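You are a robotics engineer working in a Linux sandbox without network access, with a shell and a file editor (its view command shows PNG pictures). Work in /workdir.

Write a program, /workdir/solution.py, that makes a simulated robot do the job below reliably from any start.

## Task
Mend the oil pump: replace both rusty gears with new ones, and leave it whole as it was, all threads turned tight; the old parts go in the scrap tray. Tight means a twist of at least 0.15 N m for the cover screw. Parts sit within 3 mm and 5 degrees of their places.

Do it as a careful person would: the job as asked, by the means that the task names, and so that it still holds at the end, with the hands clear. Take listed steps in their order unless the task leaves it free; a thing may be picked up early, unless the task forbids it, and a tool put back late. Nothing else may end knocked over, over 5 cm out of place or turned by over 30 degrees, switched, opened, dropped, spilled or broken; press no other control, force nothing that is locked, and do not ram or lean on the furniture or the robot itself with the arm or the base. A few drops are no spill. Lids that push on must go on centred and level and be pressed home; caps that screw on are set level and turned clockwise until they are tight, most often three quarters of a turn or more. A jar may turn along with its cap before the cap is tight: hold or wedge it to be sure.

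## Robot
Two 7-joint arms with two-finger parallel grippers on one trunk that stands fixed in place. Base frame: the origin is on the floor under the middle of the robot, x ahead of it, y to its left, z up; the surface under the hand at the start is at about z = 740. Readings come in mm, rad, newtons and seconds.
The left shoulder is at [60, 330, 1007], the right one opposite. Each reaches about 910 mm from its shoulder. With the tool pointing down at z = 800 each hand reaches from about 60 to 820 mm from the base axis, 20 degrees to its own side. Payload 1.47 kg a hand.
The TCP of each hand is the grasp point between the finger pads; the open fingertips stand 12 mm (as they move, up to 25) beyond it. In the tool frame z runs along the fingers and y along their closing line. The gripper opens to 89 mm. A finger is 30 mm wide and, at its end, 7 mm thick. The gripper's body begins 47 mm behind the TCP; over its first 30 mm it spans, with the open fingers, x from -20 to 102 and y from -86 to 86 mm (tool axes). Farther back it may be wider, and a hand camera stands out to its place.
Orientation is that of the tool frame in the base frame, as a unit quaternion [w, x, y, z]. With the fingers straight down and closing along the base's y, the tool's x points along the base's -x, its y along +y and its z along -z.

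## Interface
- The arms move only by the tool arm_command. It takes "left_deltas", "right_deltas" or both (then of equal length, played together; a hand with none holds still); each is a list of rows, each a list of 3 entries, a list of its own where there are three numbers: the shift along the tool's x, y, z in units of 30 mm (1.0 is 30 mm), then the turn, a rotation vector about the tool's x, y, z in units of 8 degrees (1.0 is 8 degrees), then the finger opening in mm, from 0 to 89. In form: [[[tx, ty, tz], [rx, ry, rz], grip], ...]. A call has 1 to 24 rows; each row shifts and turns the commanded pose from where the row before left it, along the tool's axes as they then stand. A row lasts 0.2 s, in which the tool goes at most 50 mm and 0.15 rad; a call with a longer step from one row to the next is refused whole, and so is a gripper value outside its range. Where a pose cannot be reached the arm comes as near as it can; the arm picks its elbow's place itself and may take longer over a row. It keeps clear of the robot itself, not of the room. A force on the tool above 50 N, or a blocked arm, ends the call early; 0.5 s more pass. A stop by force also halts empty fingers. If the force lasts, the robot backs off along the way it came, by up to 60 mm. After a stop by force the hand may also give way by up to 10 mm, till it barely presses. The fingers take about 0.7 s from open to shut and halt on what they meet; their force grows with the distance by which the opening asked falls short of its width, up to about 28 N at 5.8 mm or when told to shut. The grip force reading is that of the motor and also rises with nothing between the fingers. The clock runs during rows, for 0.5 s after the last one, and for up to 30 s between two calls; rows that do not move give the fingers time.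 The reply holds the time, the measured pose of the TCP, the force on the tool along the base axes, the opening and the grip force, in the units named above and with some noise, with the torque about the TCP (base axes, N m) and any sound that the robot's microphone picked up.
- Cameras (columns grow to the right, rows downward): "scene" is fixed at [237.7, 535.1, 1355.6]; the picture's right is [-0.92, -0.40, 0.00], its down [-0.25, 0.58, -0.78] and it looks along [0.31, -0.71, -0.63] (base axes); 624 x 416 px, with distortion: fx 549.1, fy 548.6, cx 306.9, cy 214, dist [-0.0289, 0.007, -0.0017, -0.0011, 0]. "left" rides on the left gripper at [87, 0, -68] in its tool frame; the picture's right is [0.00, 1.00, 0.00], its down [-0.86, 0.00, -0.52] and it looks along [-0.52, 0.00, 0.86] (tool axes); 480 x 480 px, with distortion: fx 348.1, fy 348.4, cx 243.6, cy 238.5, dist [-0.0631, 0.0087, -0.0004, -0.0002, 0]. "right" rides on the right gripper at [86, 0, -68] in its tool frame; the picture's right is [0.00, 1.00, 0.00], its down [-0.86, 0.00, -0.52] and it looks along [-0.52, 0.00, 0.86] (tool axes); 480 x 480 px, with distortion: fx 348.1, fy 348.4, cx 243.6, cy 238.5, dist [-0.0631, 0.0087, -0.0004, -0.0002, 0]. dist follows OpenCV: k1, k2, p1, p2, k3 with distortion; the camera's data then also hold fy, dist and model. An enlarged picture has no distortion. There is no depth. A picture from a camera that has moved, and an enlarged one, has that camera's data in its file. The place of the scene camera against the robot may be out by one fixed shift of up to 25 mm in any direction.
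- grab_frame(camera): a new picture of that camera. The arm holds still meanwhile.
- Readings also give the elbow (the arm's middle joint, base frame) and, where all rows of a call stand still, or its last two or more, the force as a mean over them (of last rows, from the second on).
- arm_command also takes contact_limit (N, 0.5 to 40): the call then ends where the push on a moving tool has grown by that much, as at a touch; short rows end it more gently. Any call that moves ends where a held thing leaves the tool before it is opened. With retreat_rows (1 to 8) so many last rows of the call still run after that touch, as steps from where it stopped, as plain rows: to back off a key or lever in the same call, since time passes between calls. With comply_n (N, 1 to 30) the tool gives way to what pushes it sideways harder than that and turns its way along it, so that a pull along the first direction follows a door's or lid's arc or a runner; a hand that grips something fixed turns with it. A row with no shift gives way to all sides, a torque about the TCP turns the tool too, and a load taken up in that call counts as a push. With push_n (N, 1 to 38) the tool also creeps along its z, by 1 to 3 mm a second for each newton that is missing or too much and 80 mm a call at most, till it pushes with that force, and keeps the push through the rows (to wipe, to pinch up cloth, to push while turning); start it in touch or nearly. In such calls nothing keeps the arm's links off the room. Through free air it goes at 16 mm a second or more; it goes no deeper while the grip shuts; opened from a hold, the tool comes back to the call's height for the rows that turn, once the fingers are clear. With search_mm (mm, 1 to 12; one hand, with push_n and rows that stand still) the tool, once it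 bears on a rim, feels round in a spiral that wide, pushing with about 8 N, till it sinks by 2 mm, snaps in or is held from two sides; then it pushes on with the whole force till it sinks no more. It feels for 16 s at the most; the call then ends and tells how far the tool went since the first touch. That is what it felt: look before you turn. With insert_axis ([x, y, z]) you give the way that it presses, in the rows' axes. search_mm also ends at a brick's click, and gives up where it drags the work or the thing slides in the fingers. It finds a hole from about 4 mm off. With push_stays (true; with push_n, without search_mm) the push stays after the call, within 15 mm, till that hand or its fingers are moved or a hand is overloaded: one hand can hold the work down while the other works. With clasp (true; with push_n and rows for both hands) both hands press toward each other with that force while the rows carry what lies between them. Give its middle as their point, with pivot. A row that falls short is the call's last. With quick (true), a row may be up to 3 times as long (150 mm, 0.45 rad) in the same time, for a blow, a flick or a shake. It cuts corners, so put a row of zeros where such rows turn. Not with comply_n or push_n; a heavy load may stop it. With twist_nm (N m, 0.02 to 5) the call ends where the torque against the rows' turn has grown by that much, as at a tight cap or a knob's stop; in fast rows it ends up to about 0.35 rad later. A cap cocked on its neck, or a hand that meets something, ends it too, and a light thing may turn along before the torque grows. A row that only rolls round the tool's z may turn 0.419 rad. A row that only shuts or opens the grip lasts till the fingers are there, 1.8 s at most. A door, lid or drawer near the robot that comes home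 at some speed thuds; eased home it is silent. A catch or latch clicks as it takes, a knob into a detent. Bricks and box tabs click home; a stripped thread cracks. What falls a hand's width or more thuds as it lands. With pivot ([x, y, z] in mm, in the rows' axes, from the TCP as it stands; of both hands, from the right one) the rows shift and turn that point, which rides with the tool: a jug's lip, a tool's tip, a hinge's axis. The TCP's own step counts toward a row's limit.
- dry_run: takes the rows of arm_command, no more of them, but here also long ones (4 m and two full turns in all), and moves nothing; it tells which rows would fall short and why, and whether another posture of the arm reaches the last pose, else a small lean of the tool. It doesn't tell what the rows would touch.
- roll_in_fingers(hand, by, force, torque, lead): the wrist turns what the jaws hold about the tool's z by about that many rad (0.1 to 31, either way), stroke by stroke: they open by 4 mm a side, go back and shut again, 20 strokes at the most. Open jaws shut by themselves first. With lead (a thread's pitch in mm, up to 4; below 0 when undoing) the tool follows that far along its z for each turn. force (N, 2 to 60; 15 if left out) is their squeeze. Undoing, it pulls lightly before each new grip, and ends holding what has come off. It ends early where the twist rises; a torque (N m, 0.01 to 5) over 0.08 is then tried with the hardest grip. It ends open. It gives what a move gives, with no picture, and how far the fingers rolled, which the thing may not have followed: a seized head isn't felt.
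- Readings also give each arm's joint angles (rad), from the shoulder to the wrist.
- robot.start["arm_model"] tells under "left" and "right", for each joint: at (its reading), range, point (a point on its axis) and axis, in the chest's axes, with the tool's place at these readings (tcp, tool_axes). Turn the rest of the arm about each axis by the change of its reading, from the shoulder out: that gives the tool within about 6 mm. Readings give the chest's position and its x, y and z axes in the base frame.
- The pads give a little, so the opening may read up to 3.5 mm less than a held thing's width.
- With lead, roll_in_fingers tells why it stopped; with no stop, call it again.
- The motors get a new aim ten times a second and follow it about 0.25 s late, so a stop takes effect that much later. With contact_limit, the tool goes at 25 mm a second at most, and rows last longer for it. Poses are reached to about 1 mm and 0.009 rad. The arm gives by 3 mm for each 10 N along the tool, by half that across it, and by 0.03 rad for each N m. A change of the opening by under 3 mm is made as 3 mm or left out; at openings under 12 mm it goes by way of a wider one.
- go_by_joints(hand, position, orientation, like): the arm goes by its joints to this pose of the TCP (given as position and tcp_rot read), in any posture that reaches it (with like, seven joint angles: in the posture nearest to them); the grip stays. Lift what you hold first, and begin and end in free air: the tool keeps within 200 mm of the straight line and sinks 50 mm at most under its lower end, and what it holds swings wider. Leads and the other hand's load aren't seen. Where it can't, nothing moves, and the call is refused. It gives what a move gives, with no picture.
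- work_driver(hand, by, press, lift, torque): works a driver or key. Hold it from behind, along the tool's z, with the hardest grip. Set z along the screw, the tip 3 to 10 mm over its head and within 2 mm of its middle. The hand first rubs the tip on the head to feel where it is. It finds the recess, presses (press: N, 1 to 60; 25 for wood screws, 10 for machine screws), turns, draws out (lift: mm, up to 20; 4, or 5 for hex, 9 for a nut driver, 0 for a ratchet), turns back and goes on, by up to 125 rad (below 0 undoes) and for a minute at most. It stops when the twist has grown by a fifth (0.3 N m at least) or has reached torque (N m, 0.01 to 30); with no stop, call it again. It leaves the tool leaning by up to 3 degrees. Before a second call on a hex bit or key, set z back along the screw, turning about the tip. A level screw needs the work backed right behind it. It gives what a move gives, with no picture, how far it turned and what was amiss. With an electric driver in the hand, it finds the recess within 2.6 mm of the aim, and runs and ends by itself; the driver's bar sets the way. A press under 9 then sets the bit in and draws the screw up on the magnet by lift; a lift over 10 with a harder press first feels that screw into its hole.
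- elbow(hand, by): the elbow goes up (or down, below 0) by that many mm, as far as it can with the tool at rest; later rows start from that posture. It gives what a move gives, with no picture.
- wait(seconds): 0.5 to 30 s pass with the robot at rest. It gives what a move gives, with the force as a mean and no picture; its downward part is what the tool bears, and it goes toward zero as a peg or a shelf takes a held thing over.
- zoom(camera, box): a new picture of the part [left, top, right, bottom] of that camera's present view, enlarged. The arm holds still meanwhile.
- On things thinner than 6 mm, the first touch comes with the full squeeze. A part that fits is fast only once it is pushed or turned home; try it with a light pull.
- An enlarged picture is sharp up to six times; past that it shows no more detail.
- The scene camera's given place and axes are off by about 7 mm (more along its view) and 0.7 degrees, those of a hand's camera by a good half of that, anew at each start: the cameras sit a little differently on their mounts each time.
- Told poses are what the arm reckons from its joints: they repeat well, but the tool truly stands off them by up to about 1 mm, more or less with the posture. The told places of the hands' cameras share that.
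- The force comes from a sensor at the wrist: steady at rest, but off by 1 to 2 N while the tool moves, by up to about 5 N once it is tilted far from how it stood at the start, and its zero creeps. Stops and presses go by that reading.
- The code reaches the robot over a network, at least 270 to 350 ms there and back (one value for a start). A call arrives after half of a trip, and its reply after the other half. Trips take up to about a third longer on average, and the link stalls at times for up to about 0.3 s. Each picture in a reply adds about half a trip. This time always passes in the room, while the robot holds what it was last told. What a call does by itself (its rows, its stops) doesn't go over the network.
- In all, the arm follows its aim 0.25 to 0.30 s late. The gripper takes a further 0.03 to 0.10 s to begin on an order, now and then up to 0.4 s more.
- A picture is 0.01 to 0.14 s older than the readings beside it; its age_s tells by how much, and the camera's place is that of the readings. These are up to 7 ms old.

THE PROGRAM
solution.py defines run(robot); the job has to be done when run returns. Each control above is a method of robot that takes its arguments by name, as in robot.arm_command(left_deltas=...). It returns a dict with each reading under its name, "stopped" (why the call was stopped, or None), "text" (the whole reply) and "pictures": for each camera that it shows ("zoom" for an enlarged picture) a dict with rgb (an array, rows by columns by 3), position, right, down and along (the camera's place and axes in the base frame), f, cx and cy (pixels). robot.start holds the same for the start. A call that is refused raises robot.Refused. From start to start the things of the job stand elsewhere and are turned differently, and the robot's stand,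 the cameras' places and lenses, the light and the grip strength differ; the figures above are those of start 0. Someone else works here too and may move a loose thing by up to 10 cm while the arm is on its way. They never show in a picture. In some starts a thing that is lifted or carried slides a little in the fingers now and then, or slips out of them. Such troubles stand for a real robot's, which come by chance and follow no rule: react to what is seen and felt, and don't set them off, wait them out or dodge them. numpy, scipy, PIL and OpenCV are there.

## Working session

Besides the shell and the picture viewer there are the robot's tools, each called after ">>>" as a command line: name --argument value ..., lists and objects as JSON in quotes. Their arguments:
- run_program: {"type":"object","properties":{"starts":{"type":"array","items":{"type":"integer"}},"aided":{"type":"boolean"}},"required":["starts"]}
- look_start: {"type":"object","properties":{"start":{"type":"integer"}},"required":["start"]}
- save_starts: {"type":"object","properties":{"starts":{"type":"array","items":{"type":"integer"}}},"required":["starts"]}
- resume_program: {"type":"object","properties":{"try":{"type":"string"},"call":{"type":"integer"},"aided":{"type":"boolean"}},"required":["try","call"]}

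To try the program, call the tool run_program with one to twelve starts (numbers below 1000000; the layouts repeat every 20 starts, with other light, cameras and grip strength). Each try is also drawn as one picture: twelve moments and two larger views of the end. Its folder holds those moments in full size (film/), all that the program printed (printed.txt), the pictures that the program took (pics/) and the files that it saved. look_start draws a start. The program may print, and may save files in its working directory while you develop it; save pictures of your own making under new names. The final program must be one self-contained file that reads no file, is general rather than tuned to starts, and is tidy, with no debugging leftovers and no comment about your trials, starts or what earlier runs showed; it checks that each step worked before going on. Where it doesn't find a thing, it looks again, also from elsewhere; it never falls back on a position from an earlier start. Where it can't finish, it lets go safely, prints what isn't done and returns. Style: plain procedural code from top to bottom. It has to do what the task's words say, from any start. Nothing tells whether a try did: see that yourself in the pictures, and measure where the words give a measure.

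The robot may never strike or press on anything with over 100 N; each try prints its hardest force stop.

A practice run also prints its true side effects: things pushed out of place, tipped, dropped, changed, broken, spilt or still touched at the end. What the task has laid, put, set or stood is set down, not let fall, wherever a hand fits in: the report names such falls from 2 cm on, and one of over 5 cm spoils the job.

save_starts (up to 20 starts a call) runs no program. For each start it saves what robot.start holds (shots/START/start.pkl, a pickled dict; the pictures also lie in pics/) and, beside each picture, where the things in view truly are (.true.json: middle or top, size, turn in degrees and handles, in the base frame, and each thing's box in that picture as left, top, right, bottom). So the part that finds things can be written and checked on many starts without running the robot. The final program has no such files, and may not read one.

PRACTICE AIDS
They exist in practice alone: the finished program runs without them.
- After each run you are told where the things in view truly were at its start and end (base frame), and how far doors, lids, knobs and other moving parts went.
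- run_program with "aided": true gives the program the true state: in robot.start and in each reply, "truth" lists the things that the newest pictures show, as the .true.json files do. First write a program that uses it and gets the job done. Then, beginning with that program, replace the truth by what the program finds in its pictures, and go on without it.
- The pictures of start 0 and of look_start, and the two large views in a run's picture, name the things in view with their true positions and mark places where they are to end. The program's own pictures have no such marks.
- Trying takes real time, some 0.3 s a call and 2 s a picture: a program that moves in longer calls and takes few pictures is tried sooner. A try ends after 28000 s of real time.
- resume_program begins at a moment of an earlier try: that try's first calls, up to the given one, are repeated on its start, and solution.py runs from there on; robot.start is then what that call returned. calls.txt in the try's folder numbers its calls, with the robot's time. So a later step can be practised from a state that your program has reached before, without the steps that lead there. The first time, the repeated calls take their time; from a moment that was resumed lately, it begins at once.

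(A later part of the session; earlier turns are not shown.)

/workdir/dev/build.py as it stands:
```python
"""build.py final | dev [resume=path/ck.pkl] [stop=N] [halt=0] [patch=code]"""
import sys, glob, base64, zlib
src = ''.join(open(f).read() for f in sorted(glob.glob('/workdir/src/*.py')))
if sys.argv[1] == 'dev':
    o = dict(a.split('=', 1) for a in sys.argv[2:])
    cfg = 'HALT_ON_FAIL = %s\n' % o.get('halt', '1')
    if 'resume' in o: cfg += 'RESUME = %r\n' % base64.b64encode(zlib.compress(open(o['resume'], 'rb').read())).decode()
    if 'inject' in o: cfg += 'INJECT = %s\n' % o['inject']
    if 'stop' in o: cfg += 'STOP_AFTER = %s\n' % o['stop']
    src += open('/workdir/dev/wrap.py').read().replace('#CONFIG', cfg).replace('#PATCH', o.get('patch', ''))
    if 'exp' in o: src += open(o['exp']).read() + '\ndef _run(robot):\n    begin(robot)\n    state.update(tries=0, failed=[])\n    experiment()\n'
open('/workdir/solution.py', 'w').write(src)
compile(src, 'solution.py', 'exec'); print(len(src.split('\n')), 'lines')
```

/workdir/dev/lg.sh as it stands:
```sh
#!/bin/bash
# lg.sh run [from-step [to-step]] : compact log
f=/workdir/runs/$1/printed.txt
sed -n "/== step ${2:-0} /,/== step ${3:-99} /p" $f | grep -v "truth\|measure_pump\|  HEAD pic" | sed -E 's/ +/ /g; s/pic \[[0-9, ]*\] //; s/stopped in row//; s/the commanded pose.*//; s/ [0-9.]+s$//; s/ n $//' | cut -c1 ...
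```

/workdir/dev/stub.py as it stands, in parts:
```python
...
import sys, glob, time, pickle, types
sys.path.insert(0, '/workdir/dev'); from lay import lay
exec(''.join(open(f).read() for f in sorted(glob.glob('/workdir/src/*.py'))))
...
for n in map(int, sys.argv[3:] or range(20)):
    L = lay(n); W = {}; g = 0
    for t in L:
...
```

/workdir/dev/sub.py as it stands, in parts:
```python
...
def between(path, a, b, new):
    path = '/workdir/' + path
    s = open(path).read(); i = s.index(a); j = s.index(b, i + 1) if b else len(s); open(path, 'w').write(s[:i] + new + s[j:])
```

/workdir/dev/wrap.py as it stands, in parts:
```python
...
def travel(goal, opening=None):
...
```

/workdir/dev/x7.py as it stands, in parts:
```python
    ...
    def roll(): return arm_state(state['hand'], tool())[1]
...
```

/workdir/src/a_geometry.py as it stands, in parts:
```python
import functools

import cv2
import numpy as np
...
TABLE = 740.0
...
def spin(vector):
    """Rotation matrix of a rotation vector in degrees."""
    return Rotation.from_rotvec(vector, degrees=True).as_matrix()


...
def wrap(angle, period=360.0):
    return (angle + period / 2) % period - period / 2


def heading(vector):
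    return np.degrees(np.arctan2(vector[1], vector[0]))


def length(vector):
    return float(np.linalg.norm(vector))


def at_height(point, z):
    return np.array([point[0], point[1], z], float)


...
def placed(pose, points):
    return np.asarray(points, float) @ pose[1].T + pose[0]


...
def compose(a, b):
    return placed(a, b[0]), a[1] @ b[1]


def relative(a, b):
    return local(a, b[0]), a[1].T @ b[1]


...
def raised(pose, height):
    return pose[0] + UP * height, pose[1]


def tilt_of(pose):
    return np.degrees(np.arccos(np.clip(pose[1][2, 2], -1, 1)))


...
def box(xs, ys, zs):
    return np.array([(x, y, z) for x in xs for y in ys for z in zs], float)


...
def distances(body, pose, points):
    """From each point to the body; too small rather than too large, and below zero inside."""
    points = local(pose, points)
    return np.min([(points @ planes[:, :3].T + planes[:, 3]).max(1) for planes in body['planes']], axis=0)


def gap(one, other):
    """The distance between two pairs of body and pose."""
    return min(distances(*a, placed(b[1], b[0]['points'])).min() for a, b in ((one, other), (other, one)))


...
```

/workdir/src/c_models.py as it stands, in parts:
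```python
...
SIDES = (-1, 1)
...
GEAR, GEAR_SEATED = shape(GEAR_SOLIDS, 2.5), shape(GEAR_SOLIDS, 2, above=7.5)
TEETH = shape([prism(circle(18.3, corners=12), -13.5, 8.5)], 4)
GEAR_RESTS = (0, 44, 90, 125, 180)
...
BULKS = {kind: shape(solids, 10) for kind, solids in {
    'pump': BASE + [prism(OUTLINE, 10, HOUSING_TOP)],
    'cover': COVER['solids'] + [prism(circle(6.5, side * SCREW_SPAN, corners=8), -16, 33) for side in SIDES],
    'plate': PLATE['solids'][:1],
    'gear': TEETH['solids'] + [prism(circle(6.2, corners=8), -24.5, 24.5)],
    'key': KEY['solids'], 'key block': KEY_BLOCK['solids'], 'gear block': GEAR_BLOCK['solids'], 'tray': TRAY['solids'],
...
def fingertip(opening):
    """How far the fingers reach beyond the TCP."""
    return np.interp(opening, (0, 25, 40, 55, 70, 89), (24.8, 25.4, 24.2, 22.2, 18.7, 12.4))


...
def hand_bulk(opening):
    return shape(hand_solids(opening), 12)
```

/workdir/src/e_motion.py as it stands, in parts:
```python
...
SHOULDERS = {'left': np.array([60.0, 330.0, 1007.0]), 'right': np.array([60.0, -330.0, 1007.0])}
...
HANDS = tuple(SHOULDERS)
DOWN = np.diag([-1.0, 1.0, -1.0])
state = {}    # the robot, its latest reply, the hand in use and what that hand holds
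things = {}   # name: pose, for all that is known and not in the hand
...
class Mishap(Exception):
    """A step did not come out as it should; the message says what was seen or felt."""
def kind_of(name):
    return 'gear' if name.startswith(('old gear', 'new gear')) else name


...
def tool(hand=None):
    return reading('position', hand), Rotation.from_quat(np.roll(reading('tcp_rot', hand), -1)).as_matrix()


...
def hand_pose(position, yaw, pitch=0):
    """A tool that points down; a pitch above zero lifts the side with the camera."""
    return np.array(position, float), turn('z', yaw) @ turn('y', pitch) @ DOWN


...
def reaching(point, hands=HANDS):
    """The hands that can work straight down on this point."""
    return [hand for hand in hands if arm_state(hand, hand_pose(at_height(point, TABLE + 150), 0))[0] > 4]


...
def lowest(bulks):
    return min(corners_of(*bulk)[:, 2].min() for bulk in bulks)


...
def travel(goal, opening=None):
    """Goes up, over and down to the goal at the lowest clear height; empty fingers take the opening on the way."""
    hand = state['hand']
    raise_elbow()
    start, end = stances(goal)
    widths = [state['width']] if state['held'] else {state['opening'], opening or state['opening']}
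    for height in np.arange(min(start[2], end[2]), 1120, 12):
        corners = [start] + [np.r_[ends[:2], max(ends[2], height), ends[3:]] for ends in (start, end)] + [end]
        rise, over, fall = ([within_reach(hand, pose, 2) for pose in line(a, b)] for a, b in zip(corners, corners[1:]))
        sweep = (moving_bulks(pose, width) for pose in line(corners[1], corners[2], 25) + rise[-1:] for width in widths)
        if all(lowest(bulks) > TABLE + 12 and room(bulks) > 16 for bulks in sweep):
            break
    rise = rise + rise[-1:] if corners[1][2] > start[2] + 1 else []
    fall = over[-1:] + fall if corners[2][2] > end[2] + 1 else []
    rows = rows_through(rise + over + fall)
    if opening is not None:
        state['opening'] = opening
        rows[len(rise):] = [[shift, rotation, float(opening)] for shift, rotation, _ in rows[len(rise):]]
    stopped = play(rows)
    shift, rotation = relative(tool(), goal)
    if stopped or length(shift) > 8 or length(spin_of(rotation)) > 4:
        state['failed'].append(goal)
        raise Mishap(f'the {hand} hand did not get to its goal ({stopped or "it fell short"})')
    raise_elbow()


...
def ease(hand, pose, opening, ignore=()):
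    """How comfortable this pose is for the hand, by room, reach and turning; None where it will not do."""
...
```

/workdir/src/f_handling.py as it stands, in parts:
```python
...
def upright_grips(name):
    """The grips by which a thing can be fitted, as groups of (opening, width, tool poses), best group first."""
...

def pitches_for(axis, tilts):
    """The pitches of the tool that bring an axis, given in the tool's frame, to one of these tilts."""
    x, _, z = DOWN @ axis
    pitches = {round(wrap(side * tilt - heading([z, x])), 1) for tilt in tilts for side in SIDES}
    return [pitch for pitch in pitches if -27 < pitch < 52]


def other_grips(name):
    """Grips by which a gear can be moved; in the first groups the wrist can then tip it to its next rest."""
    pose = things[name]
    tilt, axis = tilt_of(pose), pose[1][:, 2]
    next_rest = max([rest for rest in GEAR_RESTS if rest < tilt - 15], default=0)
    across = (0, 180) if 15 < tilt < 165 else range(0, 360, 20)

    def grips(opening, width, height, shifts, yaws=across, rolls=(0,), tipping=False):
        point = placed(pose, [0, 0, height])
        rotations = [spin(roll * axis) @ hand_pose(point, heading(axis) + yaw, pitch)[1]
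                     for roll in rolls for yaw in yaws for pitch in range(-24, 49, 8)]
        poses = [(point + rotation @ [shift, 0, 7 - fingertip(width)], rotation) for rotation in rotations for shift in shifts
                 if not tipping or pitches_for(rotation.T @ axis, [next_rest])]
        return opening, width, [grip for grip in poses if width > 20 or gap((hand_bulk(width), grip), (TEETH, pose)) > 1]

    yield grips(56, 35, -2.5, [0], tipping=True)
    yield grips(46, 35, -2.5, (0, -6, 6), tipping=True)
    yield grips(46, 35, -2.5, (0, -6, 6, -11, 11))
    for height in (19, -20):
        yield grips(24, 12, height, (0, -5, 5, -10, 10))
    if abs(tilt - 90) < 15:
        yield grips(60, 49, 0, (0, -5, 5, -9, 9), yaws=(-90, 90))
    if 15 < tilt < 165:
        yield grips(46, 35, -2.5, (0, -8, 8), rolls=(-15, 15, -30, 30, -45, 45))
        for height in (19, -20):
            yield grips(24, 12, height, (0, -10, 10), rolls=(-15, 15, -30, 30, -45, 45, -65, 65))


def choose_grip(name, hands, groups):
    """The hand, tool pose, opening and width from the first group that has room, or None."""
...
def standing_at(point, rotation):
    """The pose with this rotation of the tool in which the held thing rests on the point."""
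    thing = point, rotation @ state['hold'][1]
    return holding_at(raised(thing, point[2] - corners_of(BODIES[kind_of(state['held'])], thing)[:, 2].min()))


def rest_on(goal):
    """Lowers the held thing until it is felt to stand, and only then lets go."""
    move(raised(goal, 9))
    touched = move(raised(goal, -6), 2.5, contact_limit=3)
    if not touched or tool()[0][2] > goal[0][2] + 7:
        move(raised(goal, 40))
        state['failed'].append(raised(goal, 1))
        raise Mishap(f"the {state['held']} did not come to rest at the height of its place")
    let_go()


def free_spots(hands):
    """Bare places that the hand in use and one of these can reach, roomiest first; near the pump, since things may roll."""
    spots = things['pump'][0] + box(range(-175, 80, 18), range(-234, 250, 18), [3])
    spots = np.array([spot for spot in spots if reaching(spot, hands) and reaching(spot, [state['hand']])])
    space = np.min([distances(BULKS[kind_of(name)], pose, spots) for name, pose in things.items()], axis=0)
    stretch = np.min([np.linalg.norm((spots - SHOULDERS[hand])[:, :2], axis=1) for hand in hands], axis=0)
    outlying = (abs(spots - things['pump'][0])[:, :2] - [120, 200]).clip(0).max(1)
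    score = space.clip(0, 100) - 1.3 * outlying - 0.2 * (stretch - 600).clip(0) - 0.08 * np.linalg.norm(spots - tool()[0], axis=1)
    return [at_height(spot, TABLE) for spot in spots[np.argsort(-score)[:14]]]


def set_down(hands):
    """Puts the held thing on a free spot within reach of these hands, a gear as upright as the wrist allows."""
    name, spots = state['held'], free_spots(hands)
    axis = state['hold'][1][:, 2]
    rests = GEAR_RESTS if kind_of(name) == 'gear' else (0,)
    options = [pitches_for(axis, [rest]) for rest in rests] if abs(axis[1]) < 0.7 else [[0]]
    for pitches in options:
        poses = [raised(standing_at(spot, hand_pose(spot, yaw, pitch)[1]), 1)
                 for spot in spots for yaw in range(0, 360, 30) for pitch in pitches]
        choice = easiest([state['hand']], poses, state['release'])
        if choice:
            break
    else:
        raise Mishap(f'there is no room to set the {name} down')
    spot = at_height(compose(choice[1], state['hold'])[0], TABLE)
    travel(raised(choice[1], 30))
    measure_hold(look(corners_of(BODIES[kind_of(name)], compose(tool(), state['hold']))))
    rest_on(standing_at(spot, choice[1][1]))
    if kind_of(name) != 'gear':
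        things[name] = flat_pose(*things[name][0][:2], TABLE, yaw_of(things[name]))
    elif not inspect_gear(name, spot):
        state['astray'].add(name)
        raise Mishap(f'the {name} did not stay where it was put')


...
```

```bash
cd /workdir && cat > /tmp/ed4.py <<'EOF'
import sys; sys.path.insert(0,'/workdir/dev'); from sub import *
F='src/f_handling.py'
between(F, 'def free_spots', "    travel(raised(choice[1], 30))", '''def outlying(points):
    """How far points lie from the middle of the bench toward its edges, off which a thing might roll."""
    return (abs(points - things['pump'][0])[..., :2] - [120, 200]).clip(0).max(-1)


def free_spots(hands):
    """A choice of bare places round the pump that the hand in use and one of these can reach."""
    spots = things['pump'][0] + box(range(-176, 100, 14), range(-238, 250, 14), [3])
    spots = np.array([spot for spot in spots if reaching(spot, hands) and reaching(spot, [state['hand']])])
    space = np.min([distances(BULKS[kind_of(name)], pose, spots) for name, pose in things.items()], axis=0)
    stretch = np.min([np.linalg.norm((spots - SHOULDERS[hand])[:, :2], axis=1) for hand in hands], axis=0)
    score = space.clip(0, 100) - 0.2 * (stretch - 600).clip(0) - 0.08 * np.linalg.norm(spots - tool()[0], axis=1)
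    chosen = []
    for spot in spots[np.argsort(-score)[:150]]:
        if all(length(spot - other) > 25 for other in chosen):
            chosen.append(spot)
    return [at_height(spot, TABLE) for spot in chosen[:24]]


def handy(pose, hands):
    """Whether the held thing, resting at this pose, could be taken upright by one of these hands or be tipped further."""
    name, state['held'] = state['held'], None
    things[name] = pose
    groups = upright_grips(name)
    choice = choose_grip(name, hands, groups) if groups else choose_grip(name, HANDS, itertools.islice(other_grips(name), 2))
    state['held'] = name
    del things[name]
    return choice is not None


def resting_goal(hands):
    """The tool pose for setting the held thing down, a gear as upright as the wrist allows."""
    spots, axis = free_spots(hands), state['hold'][1][:, 2]
    rests = GEAR_RESTS if kind_of(state['held']) == 'gear' else (0,)
    for pitches in [pitches_for(axis, [rest]) for rest in rests] if abs(axis[1]) < 0.7 else [[0]]:
        goals = [standing_at(spot, hand_pose(spot, yaw, pitch)[1]) for spot in spots for yaw in range(0, 360, 30) for pitch in pitches]
        scored = [(ease(state['hand'], raised(goal, 1), state['release']), goal) for goal in goals]
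        scored = [(outlying(goal[0]) / 8 - score, goal) for score, goal in scored if score is not None]
        for _, goal in sorted(scored, key=lambda entry: entry[0])[:40]:
            if handy(compose(goal, state['hold']), hands):
                return goal
    raise Mishap(f"there is no room to set the {state['held']} down")


def set_down(hands):
    """Puts the held thing on a free spot within reach of these hands."""
    name, goal = state['held'], resting_goal(hands)
    spot = at_height(compose(goal, state['hold'])[0], TABLE)
''')
sub(F, "    travel(raised(choice[1], 30))", "    travel(raised(goal, 30))")
sub(F, "standing_at(spot, choice[1][1])", "standing_at(spot, goal[1])")
sub(F, "        state['failed'].append(raised(goal, 1))", "        state['failed'].append(goal)")
sub('src/a_geometry.py', "import functools\n", "import functools\nimport itertools\n")
EOF
python3 /tmp/ed4.py
(timeout 560 python3 dev/stub.py 0 3 0 2 3 5 11 12 14 4 7 13 2>&1 | cut -c1-150 | uniq | tail -40) > /tmp/a.txt & (timeout 560 python3 dev/stub.py 0 4 15 16 17 18 19 6 1 8 9 10 2>&1 | cut -c1-150 | uniq | tail -40); wait; cat /tmp/a.txt
```

```text
layout 15 The pump is mended.
     sim 285 calls 116 cpu 12
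layout 16 The pump is mended.
     sim 221 calls 91 cpu 8
layout 17 The pump is mended.
     sim 219 calls 91 cpu 7
layout 18 The pump is mended.
     sim 300 calls 125 cpu 13
layout 19 The pump is mended.
     sim 231 calls 93 cpu 8
layout 6 The pump is mended.
     sim 342 calls 137 cpu 15
layout 1 The pump is mended.
     sim 243 calls 99 cpu 9
layout 8 The pump is mended.
     sim 245 calls 94 cpu 9
layout 9 The pump is mended.
     sim 238 calls 97 cpu 10
layout 10 The pump is mended.
     sim 254 calls 100 cpu 11
layout 0 The pump is mended.
     sim 353 calls 143 cpu 19
layout 2 The pump is mended.
     sim 307 calls 118 cpu 14
layout 3 The pump is mended.
     sim 229 calls 97 cpu 9
layout 5 Setback: the new gear 2 will not stand upright.
Setback: the new gear 2 will not stand upright.
Not done: stand new gear 2 upright; take the key; undo the first screw; undo the second screw; put the key back; take the cover off; take the wear pla
     sim 1006 calls 423 cpu 82
layout 11 The pump is mended.
     sim 335 calls 137 cpu 15
layout 12 The pump is mended.
     sim 207 calls 88 cpu 6
layout 14 The pump is mended.
     sim 226 calls 98 cpu 9
layout 4 The pump is mended.
     sim 253 calls 104 cpu 10
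layout 7 The pump is mended.
     sim 257 calls 107 cpu 10
layout 13 The pump is mended.
     sim 281 calls 118 cpu 11
```

```bash
cd /workdir && sed -i "s/^    L = lay(n); W = {}; g = 0/    L = lay(n); W = {}; g = 0; rng = np.random.default_rng(100 * int(sys.argv[2]) + n)/" dev/stub.py && for s in 1 2 3 4 5 6; do timeout 100 python3 dev/stub.py 1 $s 5 2>&1 | grep -E "gear|Setb|mended" | cut -c1-110 | head -14 > /tmp/s$s.txt & [ $((s%2)) = 0 ] && wait; done; tail -n 20 /tmp/s[1-6].txt | grep -v "old gear"
```

```text
==> /tmp/s1.txt <==
Setback: no hand has room to take the new gear 1.
Setback: no hand has room to take the new gear 1.
Setback: no hand has room to take the new gear 1.
Setback: no hand has room to take the new gear 1.
   take new gear 1 right tilt 90 open 60 lean 8 room 0.1 spare 67
   put new gear 1 [-148.   70.] lean 0 room 20.0 tilt 90
   take new gear 1 right tilt 90 open 56 lean 24 room 11.4 spare 202
   put new gear 1 [-124.  -77.] lean 22 room 16.5 tilt 44
   take new gear 1 right tilt 44 open 56 lean 24 room 12.9 spare 174
   put new gear 1 [-123.  -79.] lean 20 room 20.2 tilt 0
   take new gear 2 right tilt 125 open 56 lean 16 room 10.6 spare 79
   put new gear 2 [-114.   28.] lean 19 room 23.0 tilt 90
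   take new gear 2 right tilt 90 open 56 lean 24 room 7.5 spare 30
   put new gear 2 [-114.   28.] lean 22 room 23.5 tilt 44

==> /tmp/s2.txt <==
Setback: no hand has room to take the new gear 1.
Setback: no hand has room to take the new gear 1.
Setback: no hand has room to take the new gear 1.
Setback: no hand has room to take the new gear 1.
Setback: no hand has room to take the new gear 1.
Setback: no hand has room to take the new gear 1.
   take new gear 1 right tilt 90 open 46 lean 8 room -0.8 spare 61
   put new gear 1 [-110.  -91.] lean 38 room 16.2 tilt 44
   take new gear 1 right tilt 44 open 56 lean 24 room 5.6 spare 163
   put new gear 1 [-109.  -93.] lean 20 room 14.5 tilt 0
   take new gear 2 right tilt 125 open 56 lean 0 room 6.5 spare 142
   put new gear 2 [-117.    6.] lean 35 room 19.9 tilt 90
   take new gear 2 right tilt 90 open 56 lean 24 room 5.4 spare 82
   put new gear 2 [-113.    4.] lean 22 room 16.9 tilt 44

==> /tmp/s3.txt <==
   take new gear 1 right tilt 90 open 56 lean 0 room 2.8 spare 84
   put new gear 1 [-148.  -98.] lean 46 room 17.7 tilt 44
   take new gear 1 right tilt 44 open 46 lean 0 room 4.1 spare 226
   put new gear 1 [-127.  -88.] lean 0 room 17.1 tilt 44
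   take new gear 1 right tilt 44 open 56 lean 0 room 15.0 spare 204
   put new gear 1 [-134.  -72.] lean 44 room 17.4 tilt 0
   take new gear 2 right tilt 125 open 56 lean 0 room 6.5 spare 139
   put new gear 2 [-117.    6.] lean 35 room 16.6 tilt 90
   take new gear 2 right tilt 90 open 56 lean 24 room 5.4 spare 82
   put new gear 2 [-100.   28.] lean 22 room 16.5 tilt 44
   take new gear 2 right tilt 44 open 56 lean 24 room 10.0 spare 17
   put new gear 2 [-126.   28.] lean 20 room 26.2 tilt 0

==> /tmp/s4.txt <==
Setback: no hand has room to take the new gear 1.
Setback: no hand has room to take the new gear 1.
   take new gear 1 right tilt 90 open 46 lean 0 room 1.4 spare 84
   put new gear 1 [-111.  -89.] lean 46 room 14.9 tilt 44
   take new gear 1 right tilt 44 open 56 lean 24 room 5.6 spare 163
   put new gear 1 [-109.  -93.] lean 20 room 14.6 tilt 0
   take new gear 2 right tilt 125 open 56 lean 0 room 5.6 spare 142
   put new gear 2 [-117.    6.] lean 35 room 19.9 tilt 90
   take new gear 2 right tilt 90 open 56 lean 24 room 5.4 spare 82
   put new gear 2 [-113.    4.] lean 22 room 16.9 tilt 44
   take new gear 2 right tilt 44 open 56 lean 24 room 5.6 spare 81
   put new gear 2 [-111.    3.] lean 20 room 17.7 tilt 0

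==> /tmp/s5.txt <==
   take new gear 1 right tilt 90 open 56 lean 0 room 2.8 spare 86
   put new gear 1 [-148.  -98.] lean 46 room 17.7 tilt 44
   take new gear 1 right tilt 44 open 46 lean 0 room 4.1 spare 226
   put new gear 1 [-127.  -88.] lean 0 room 17.1 tilt 44
   take new gear 1 right tilt 44 open 56 lean 0 room 14.7 spare 204
   put new gear 1 [-134.  -72.] lean 44 room 17.4 tilt 0
   take new gear 2 right tilt 125 open 56 lean 0 room 6.5 spare 139
   put new gear 2 [-117.    6.] lean 35 room 16.8 tilt 90
   take new gear 2 right tilt 90 open 56 lean 24 room 5.4 spare 82
   put new gear 2 [-100.   28.] lean 22 room 16.5 tilt 44
   take new gear 2 right tilt 44 open 56 lean 24 room 10.0 spare 17
   put new gear 2 [-126.   28.] lean 20 room 25.8 tilt 0

==> /tmp/s6.txt <==
   take new gear 1 right tilt 90 open 60 lean 0 room 2.1 spare 84
   put new gear 1 [-146.   88.] lean 0 room 20.3 tilt 90
   take new gear 1 right tilt 90 open 56 lean 0 room 8.4 spare 121
   put new gear 1 [-148.  -98.] lean 46 room 17.7 tilt 44
   take new gear 1 right tilt 44 open 46 lean 0 room 4.1 spare 226
   put new gear 1 [-116.  -91.] lean 0 room 21.3 tilt 44
   take new gear 1 right tilt 44 open 56 lean 0 room 18.1 spare 192
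   put new gear 1 [-112.  -87.] lean 44 room 15.8 tilt 0
   take new gear 2 right tilt 125 open 56 lean 16 room 10.7 spare 129
   put new gear 2 [-113.    0.] lean 16 room 17.9 tilt 125
   take new gear 2 right tilt 125 open 56 lean 16 room 17.9 spare 199
   put new gear 2 [-113.    0.] lean 16 room 17.9 tilt 125
   take new gear 2 right tilt 125 open 56 lean 16 room 17.9 spare 199
   put new gear 2 [-113.    0.] lean 16 room 17.9 tilt 125
```

```bash
cd /workdir && cat > /tmp/ed5.py <<'EOF'
import sys; sys.path.insert(0,'/workdir/dev'); from sub import *
F='src/f_handling.py'
between(F, 'def pitches_for', "    for height in (19, -20):\n        yield grips(24, 12, height, (0, -5", '''def pitches_for(hold, tilt):
    """The pitches of the tool that bring a thing held like this to that tilt."""
    x, _, z = DOWN @ hold[1][:, 2]
    pitches = {round(wrap(side * tilt - heading([z, x])), 1) for side in SIDES}
    return [pitch for pitch in pitches if -27 < pitch < 52]


def tips_further(gear, grip, opening):
    """Whether the wrist can tip a gear from this grip to its next rest, with the hand clear of the bench."""
    hold = relative(grip, gear)
    for pitch in pitches_for(hold, max([rest for rest in GEAR_RESTS if rest < tilt_of(gear) - 15], default=0)):
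        pose = hand_pose([0, 0, 0], 0, pitch)
        if lowest([(hand_bulk(opening), pose)]) - lowest([(GEAR, compose(pose, hold))]) > abs(pitch) / 10 - 0.5:
            return True
    return False


def other_grips(name):
    """Groups of grips by which a gear can be moved: the first two tip it further, the later ones are for cramped places."""
    gear = things[name]
    tilt, axis = tilt_of(gear), gear[1][:, 2]
    across = (0, 180) if 15 < tilt < 165 else range(0, 360, 20)

    def grips(opening, width, height, shifts, yaws=across, rolls=(0,), tipping=False):
        point = placed(gear, [0, 0, height])
        rotations = [spin(roll * axis) @ hand_pose(point, heading(axis) + yaw, pitch)[1]
                     for roll in rolls for yaw in yaws for pitch in range(-24, 49, 8)]
        poses = [(point + rotation @ [shift, 0, 7 - fingertip(width)], rotation) for rotation in rotations for shift in shifts]
        poses = [grip for grip in poses if not tipping or tips_further(gear, grip, opening)]
        return opening, width, [grip for grip in poses if width > 20 or gap((hand_bulk(width), grip), (TEETH, gear)) > 1]

    yield grips(56, 35, -2.5, [0], tipping=True)
    yield grips(46, 35, -2.5, (0, -6, 6), tipping=True)
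    yield grips(46, 35, -2.5, (0, -6, 6, -11, 11))
''')
sub(F, "    spots, axis = free_spots(hands), state['hold'][1][:, 2]\n", "    spots, end_to_end = free_spots(hands), abs(state['hold'][1][1, 2]) > 0.7\n")
sub(F, "    for pitches in [pitches_for(axis, [rest]) for rest in rests] if abs(axis[1]) < 0.7 else [[0]]:", "    for pitches in [[0]] if end_to_end else [pitches_for(state['hold'], rest) for rest in rests]:")
EOF
python3 /tmp/ed5.py
(for s in 6 3 7; do timeout 200 python3 dev/stub.py 0 $s 5 18 15 6 13 2 2>&1 | cut -c1-150 | uniq | paste - - ; done) > /tmp/a.txt & (for s in 8 9; do timeout 280 python3 dev/stub.py 0 $s 0 4 7 11 5 18 15 6 2>&1 | cut -c1-150 | uniq | paste - -; done); wait; cat /tmp/a.txt
```

```text
layout 0 The pump is mended.	     sim 346 calls 142 cpu 17
layout 4 The pump is mended.	     sim 249 calls 104 cpu 10
layout 7 The pump is mended.	     sim 279 calls 115 cpu 12
layout 11 The pump is mended.	     sim 306 calls 125 cpu 15
layout 5 The pump is mended.	     sim 373 calls 149 cpu 21
layout 18 The pump is mended.	     sim 324 calls 136 cpu 17
layout 15 The pump is mended.	     sim 302 calls 124 cpu 14
layout 6 The pump is mended.	     sim 340 calls 137 cpu 16
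layout 0 The pump is mended.	     sim 353 calls 143 cpu 17
layout 4 The pump is mended.	     sim 249 calls 104 cpu 10
layout 7 The pump is mended.	     sim 261 calls 107 cpu 12
layout 11 The pump is mended.	     sim 307 calls 126 cpu 16
layout 5 The pump is mended.	     sim 386 calls 151 cpu 23
layout 18 The pump is mended.	     sim 312 calls 127 cpu 16
layout 15 The pump is mended.	     sim 306 calls 124 cpu 16
layout 6 The pump is mended.	     sim 358 calls 141 cpu 17
layout 5 The pump is mended.	     sim 388 calls 149 cpu 20
layout 18 The pump is mended.	     sim 322 calls 134 cpu 14
layout 15 The pump is mended.	     sim 307 calls 124 cpu 14
layout 6 The pump is mended.	     sim 352 calls 139 cpu 17
layout 13 The pump is mended.	     sim 290 calls 119 cpu 13
layout 2 The pump is mended.	     sim 290 calls 116 cpu 13
layout 5 The pump is mended.	     sim 374 calls 144 cpu 18
layout 18 The pump is mended.	     sim 307 calls 126 cpu 16
layout 15 The pump is mended.	     sim 302 calls 124 cpu 14
layout 6 The pump is mended.	     sim 338 calls 137 cpu 17
layout 13 The pump is mended.	     sim 283 calls 118 cpu 13
layout 2 The pump is mended.	     sim 285 calls 109 cpu 14
layout 5 The pump is mended.	     sim 377 calls 150 cpu 21
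layout 18 The pump is mended.	     sim 331 calls 131 cpu 16
layout 15 The pump is mended.	     sim 305 calls 124 cpu 15
layout 6 The pump is mended.	     sim 341 calls 137 cpu 16
layout 13 The pump is mended.	     sim 283 calls 118 cpu 12
layout 2 The pump is mended.	     sim 268 calls 109 cpu 11
```

```bash
cd /workdir; W=150 dev/lg.sh 030_start58 9 11 | grep -v "next_bite True" | grep -v measure_pump | grep -v "sight_screw HEAD" | head -60; W=150 dev/lg.sh 030_start46 22 24 | grep -v "next_bite True" | grep -v measure_pump | grep -v "sight_screw HEAD" | head -40
```

```text
 282.5 #140 == step 9 undo_screw (-1,) real 389
 288.0 #144 measure_hold KEY share 0.84 [550.8, -25.4, 850.2] yaw -73.8 tilt 0.4 n [-0.18, -0.05, 6.12, 0.14, -0.32, 0.29]
 288.0 #144 sight_screw rise 0.0 roll 88 hold [-0.7 -0.1 75.7]
 294.9 #146 press_home key calls 2 off [ 0.5 0.3 -0.3] tip [ 0.6 0.2 -0.3] lean 0.0 F [-0.6 -0.7 -0.1]
 368.9 #164 next_bite False [550.7 -26.2 905.3] F [-1.7 -1.5 3.8] T 0.01
 374.1 #169 measure_hold KEY share 0.85 [549.8, -25.7, 854.8] yaw -73.6 tilt 0.9 n [0.04, 0.06, 1.11, -0.04, -0.54, -0.04]
 374.1 #169 sight_screw rise 7.1 roll 85 hold [-0.6 0. 76.8]
 380.6 #171 press_home key calls 2 off [0.9 0.6 0.1] tip [0.9 0.6 0.1] lean 0.0 F [-0.6 -0.4 0.2]
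 404.6 #182 measure_hold KEY share 0.83 [550.6, -25.5, 856.1] yaw -73.2 tilt 0.9 n [0.08, 0.05, 0.02, -0.04, 0.1, -0.02]
 404.6 #182 sight_screw rise 6.5 roll 84 hold [-0.6 0.1 76.9]
 404.6 #182 == step 10 undo_screw (1,) real 621
 409.9 #186 measure_hold KEY share 0.86 [548.5, -114.9, 855.2] yaw -82.0 tilt 0.7 n [-0.1, -0.0, 0.02, -0.01, -0.05, 0.02]
 409.9 #186 sight_screw rise -0.1 roll 97 hold [-0.7 0.1 76.9]
 417.1 #188 press_home key calls 2 off [0.6 0.1 0. ] tip [0.4 0.1 0. ] lean 0.0 F [-0.7 -0.8 0.8]
 459.1 #198 next_bite False [ 552.1 -113.9 906.7] F [-3.1 -1.4 10. ] T 0.00
 464.4 #203 measure_hold KEY share 0.86 [550.3, -114.3, 856.1] yaw -81.5 tilt 1.0 n [-0.06, 0.13, -0.09, -0.1, 0.05, -0.0]
 464.4 #203 sight_screw rise 4.1 roll 93 hold [-0.7 0.2 76.8]
 471.4 #205 press_home key calls 2 off [ 0.6 0.2 -0.2] tip [ 0.6 0.5 -0.2] lean 0.0 F [ 0. -1. -0.1]
 496.5 #211 next_bite False [ 551. -114.6 908. ] F [-3.7 -2. 9.5] T 0.02
 501.8 #216 measure_hold KEY share 0.87 [550.4, -114.3, 852.1] yaw -82.0 tilt 0.8 n [-0.11, 0.05, 3.83, -0.05, 0.01, 0.04]
 501.8 #216 sight_screw rise 6.6 roll 90 hold [-0.8 0.2 80.6]
 508.1 #218 press_home key calls 2 off [ 0.2 0.4 -0. ] tip [ 0.2 0.4 -0. ] lean 0.0 F [-0.8 -0.9 0.5]
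 533.8 #229 measure_hold KEY share 0.89 [550.2, -114.2, 850.4] yaw -81.2 tilt 0.8 n [0.06, -0.16, 5.39, 0.12, 0.1, -0.03]
 533.8 #229 sight_screw rise 6.8 roll 88 hold [-0.8 0.1 86. ]
 533.8 #229 == step 11 stow_key () real 852
 818.3 #367 == step 22 tighten_screw (-1,) real 1233
 830.6 #373 measure_hold KEY share 0.84 [651.2, -26.2, 855.5] yaw 147.0 tilt 0.3 n [-0.49, 0.02, -0.09, 0.18, -0.37, 0.1]
 830.6 #373 sight_screw rise 7.0 roll 285 hold [ 0.6 0. 69.1]
 841.5 #377 press_home key calls 4 off [0.3 0.4 0.3] tip [0.3 0.4 0.3] lean 0.0 F [ 0.6 -0.6 0. ]
 935.7 #396 STOP  3 (right hand): the torque grew by the amount asked; 
 938.0 #398 snug True T 0.39 roll 255 w 15.6
 939.1 #399 unwind from 0.39 roll 254.5 w 15.6 to 0.00 roll 263.8 calls 1
 944.8 #404 measure_hold KEY share 0.83 [651.3, -26.6, 856.2] yaw 147.5 tilt 0.4 n [-0.07, -0.01, -0.3, 0.01, -0.08, -0.12]
 944.8 #404 sight_screw rise -0.6 roll 322 hold [ 0.5 0. 68.8]
 944.8 #404 == step 23 tighten_screw (1,) real 1445
 950.4 #408 measure_hold KEY share 0.90 [650.7, -115.4, 855.2] yaw 140.1 tilt 0.5 n [-0.03, 0.0, 0.05, 0.0, -0.0, 0.04]
 950.4 #408 sight_screw rise 6.7 roll 274 hold [ 0.5 0. 68.9]
 961.7 #412 press_home key calls 4 off [0.7 0.4 0.8] tip [0.6 0.5 0.8] lean 0.0 F [ 0.5 -0.6 0.1]
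1003.0 #420 next_bite False [ 652.3 -115.8 898.5] F [-1.9 -2.2 7.9] T 0.01
1008.4 #425 measure_hold KEY share 0.90 [651.0, -115.6, 855.9] yaw 139.7 tilt 1.0 n [-0.56, -0.13, -0.46, 0.09, -0.46, 0.1]
1008.4 #425 sight_screw rise 3.1 roll 275 hold [-0.1 -0.1 68.4]
1015.6 #427 press_home key calls 2 off [0.1 0.4 1.4] tip [0.1 0.5 1.4] lean 0.0 F [ 0.4 -0.4 0.1]
1036.2 #431 next_bite False [ 651.6 -115.5 896.6] F [-1.2 -1.1 7.1] T 0.01
1041.6 #436 measure_hold KEY share 0.89 [651.3, -115.7, 855.2] yaw 139.6 tilt 0.8 n [-0.11, 0.17, -0.0, -0.13, -0.04, 0.01]
1041.6 #436 sight_screw rise 1.5 roll 279 hold [-0.2 0.1 68.4]
1049.0 #438 press_home key calls 2 off [0. 0.4 1.3] tip [0. 0.4 1.3] lean 0.0 F [ 0.4 -0.7 -0.2]
1082.2 #445 STOP  3 (right hand): the torque grew by the amount asked; 
1085.3 #447 snug True T 0.41 roll 247 w 15.6
1086.5 #448 unwind from 0.41 roll 246.8 w 15.6 to 0.01 roll 256.7 calls 1
1092.4 #453 measure_hold KEY share 0.89 [651.4, -115.6, 854.7] yaw 140.1 tilt 1.0 n [0.09, -0.09, -0.07, 0.07, 0.11, -0.12]
1092.4 #453 sight_screw rise -1.0 roll 313 hold [-0.1 -0. 68.3]
1092.4 #453 == step 24 stow_key () real 1766
```

```bash
cd /workdir && python3 dev/build.py dev halt=0 inject=0.4
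```

```text
1724 lines
```

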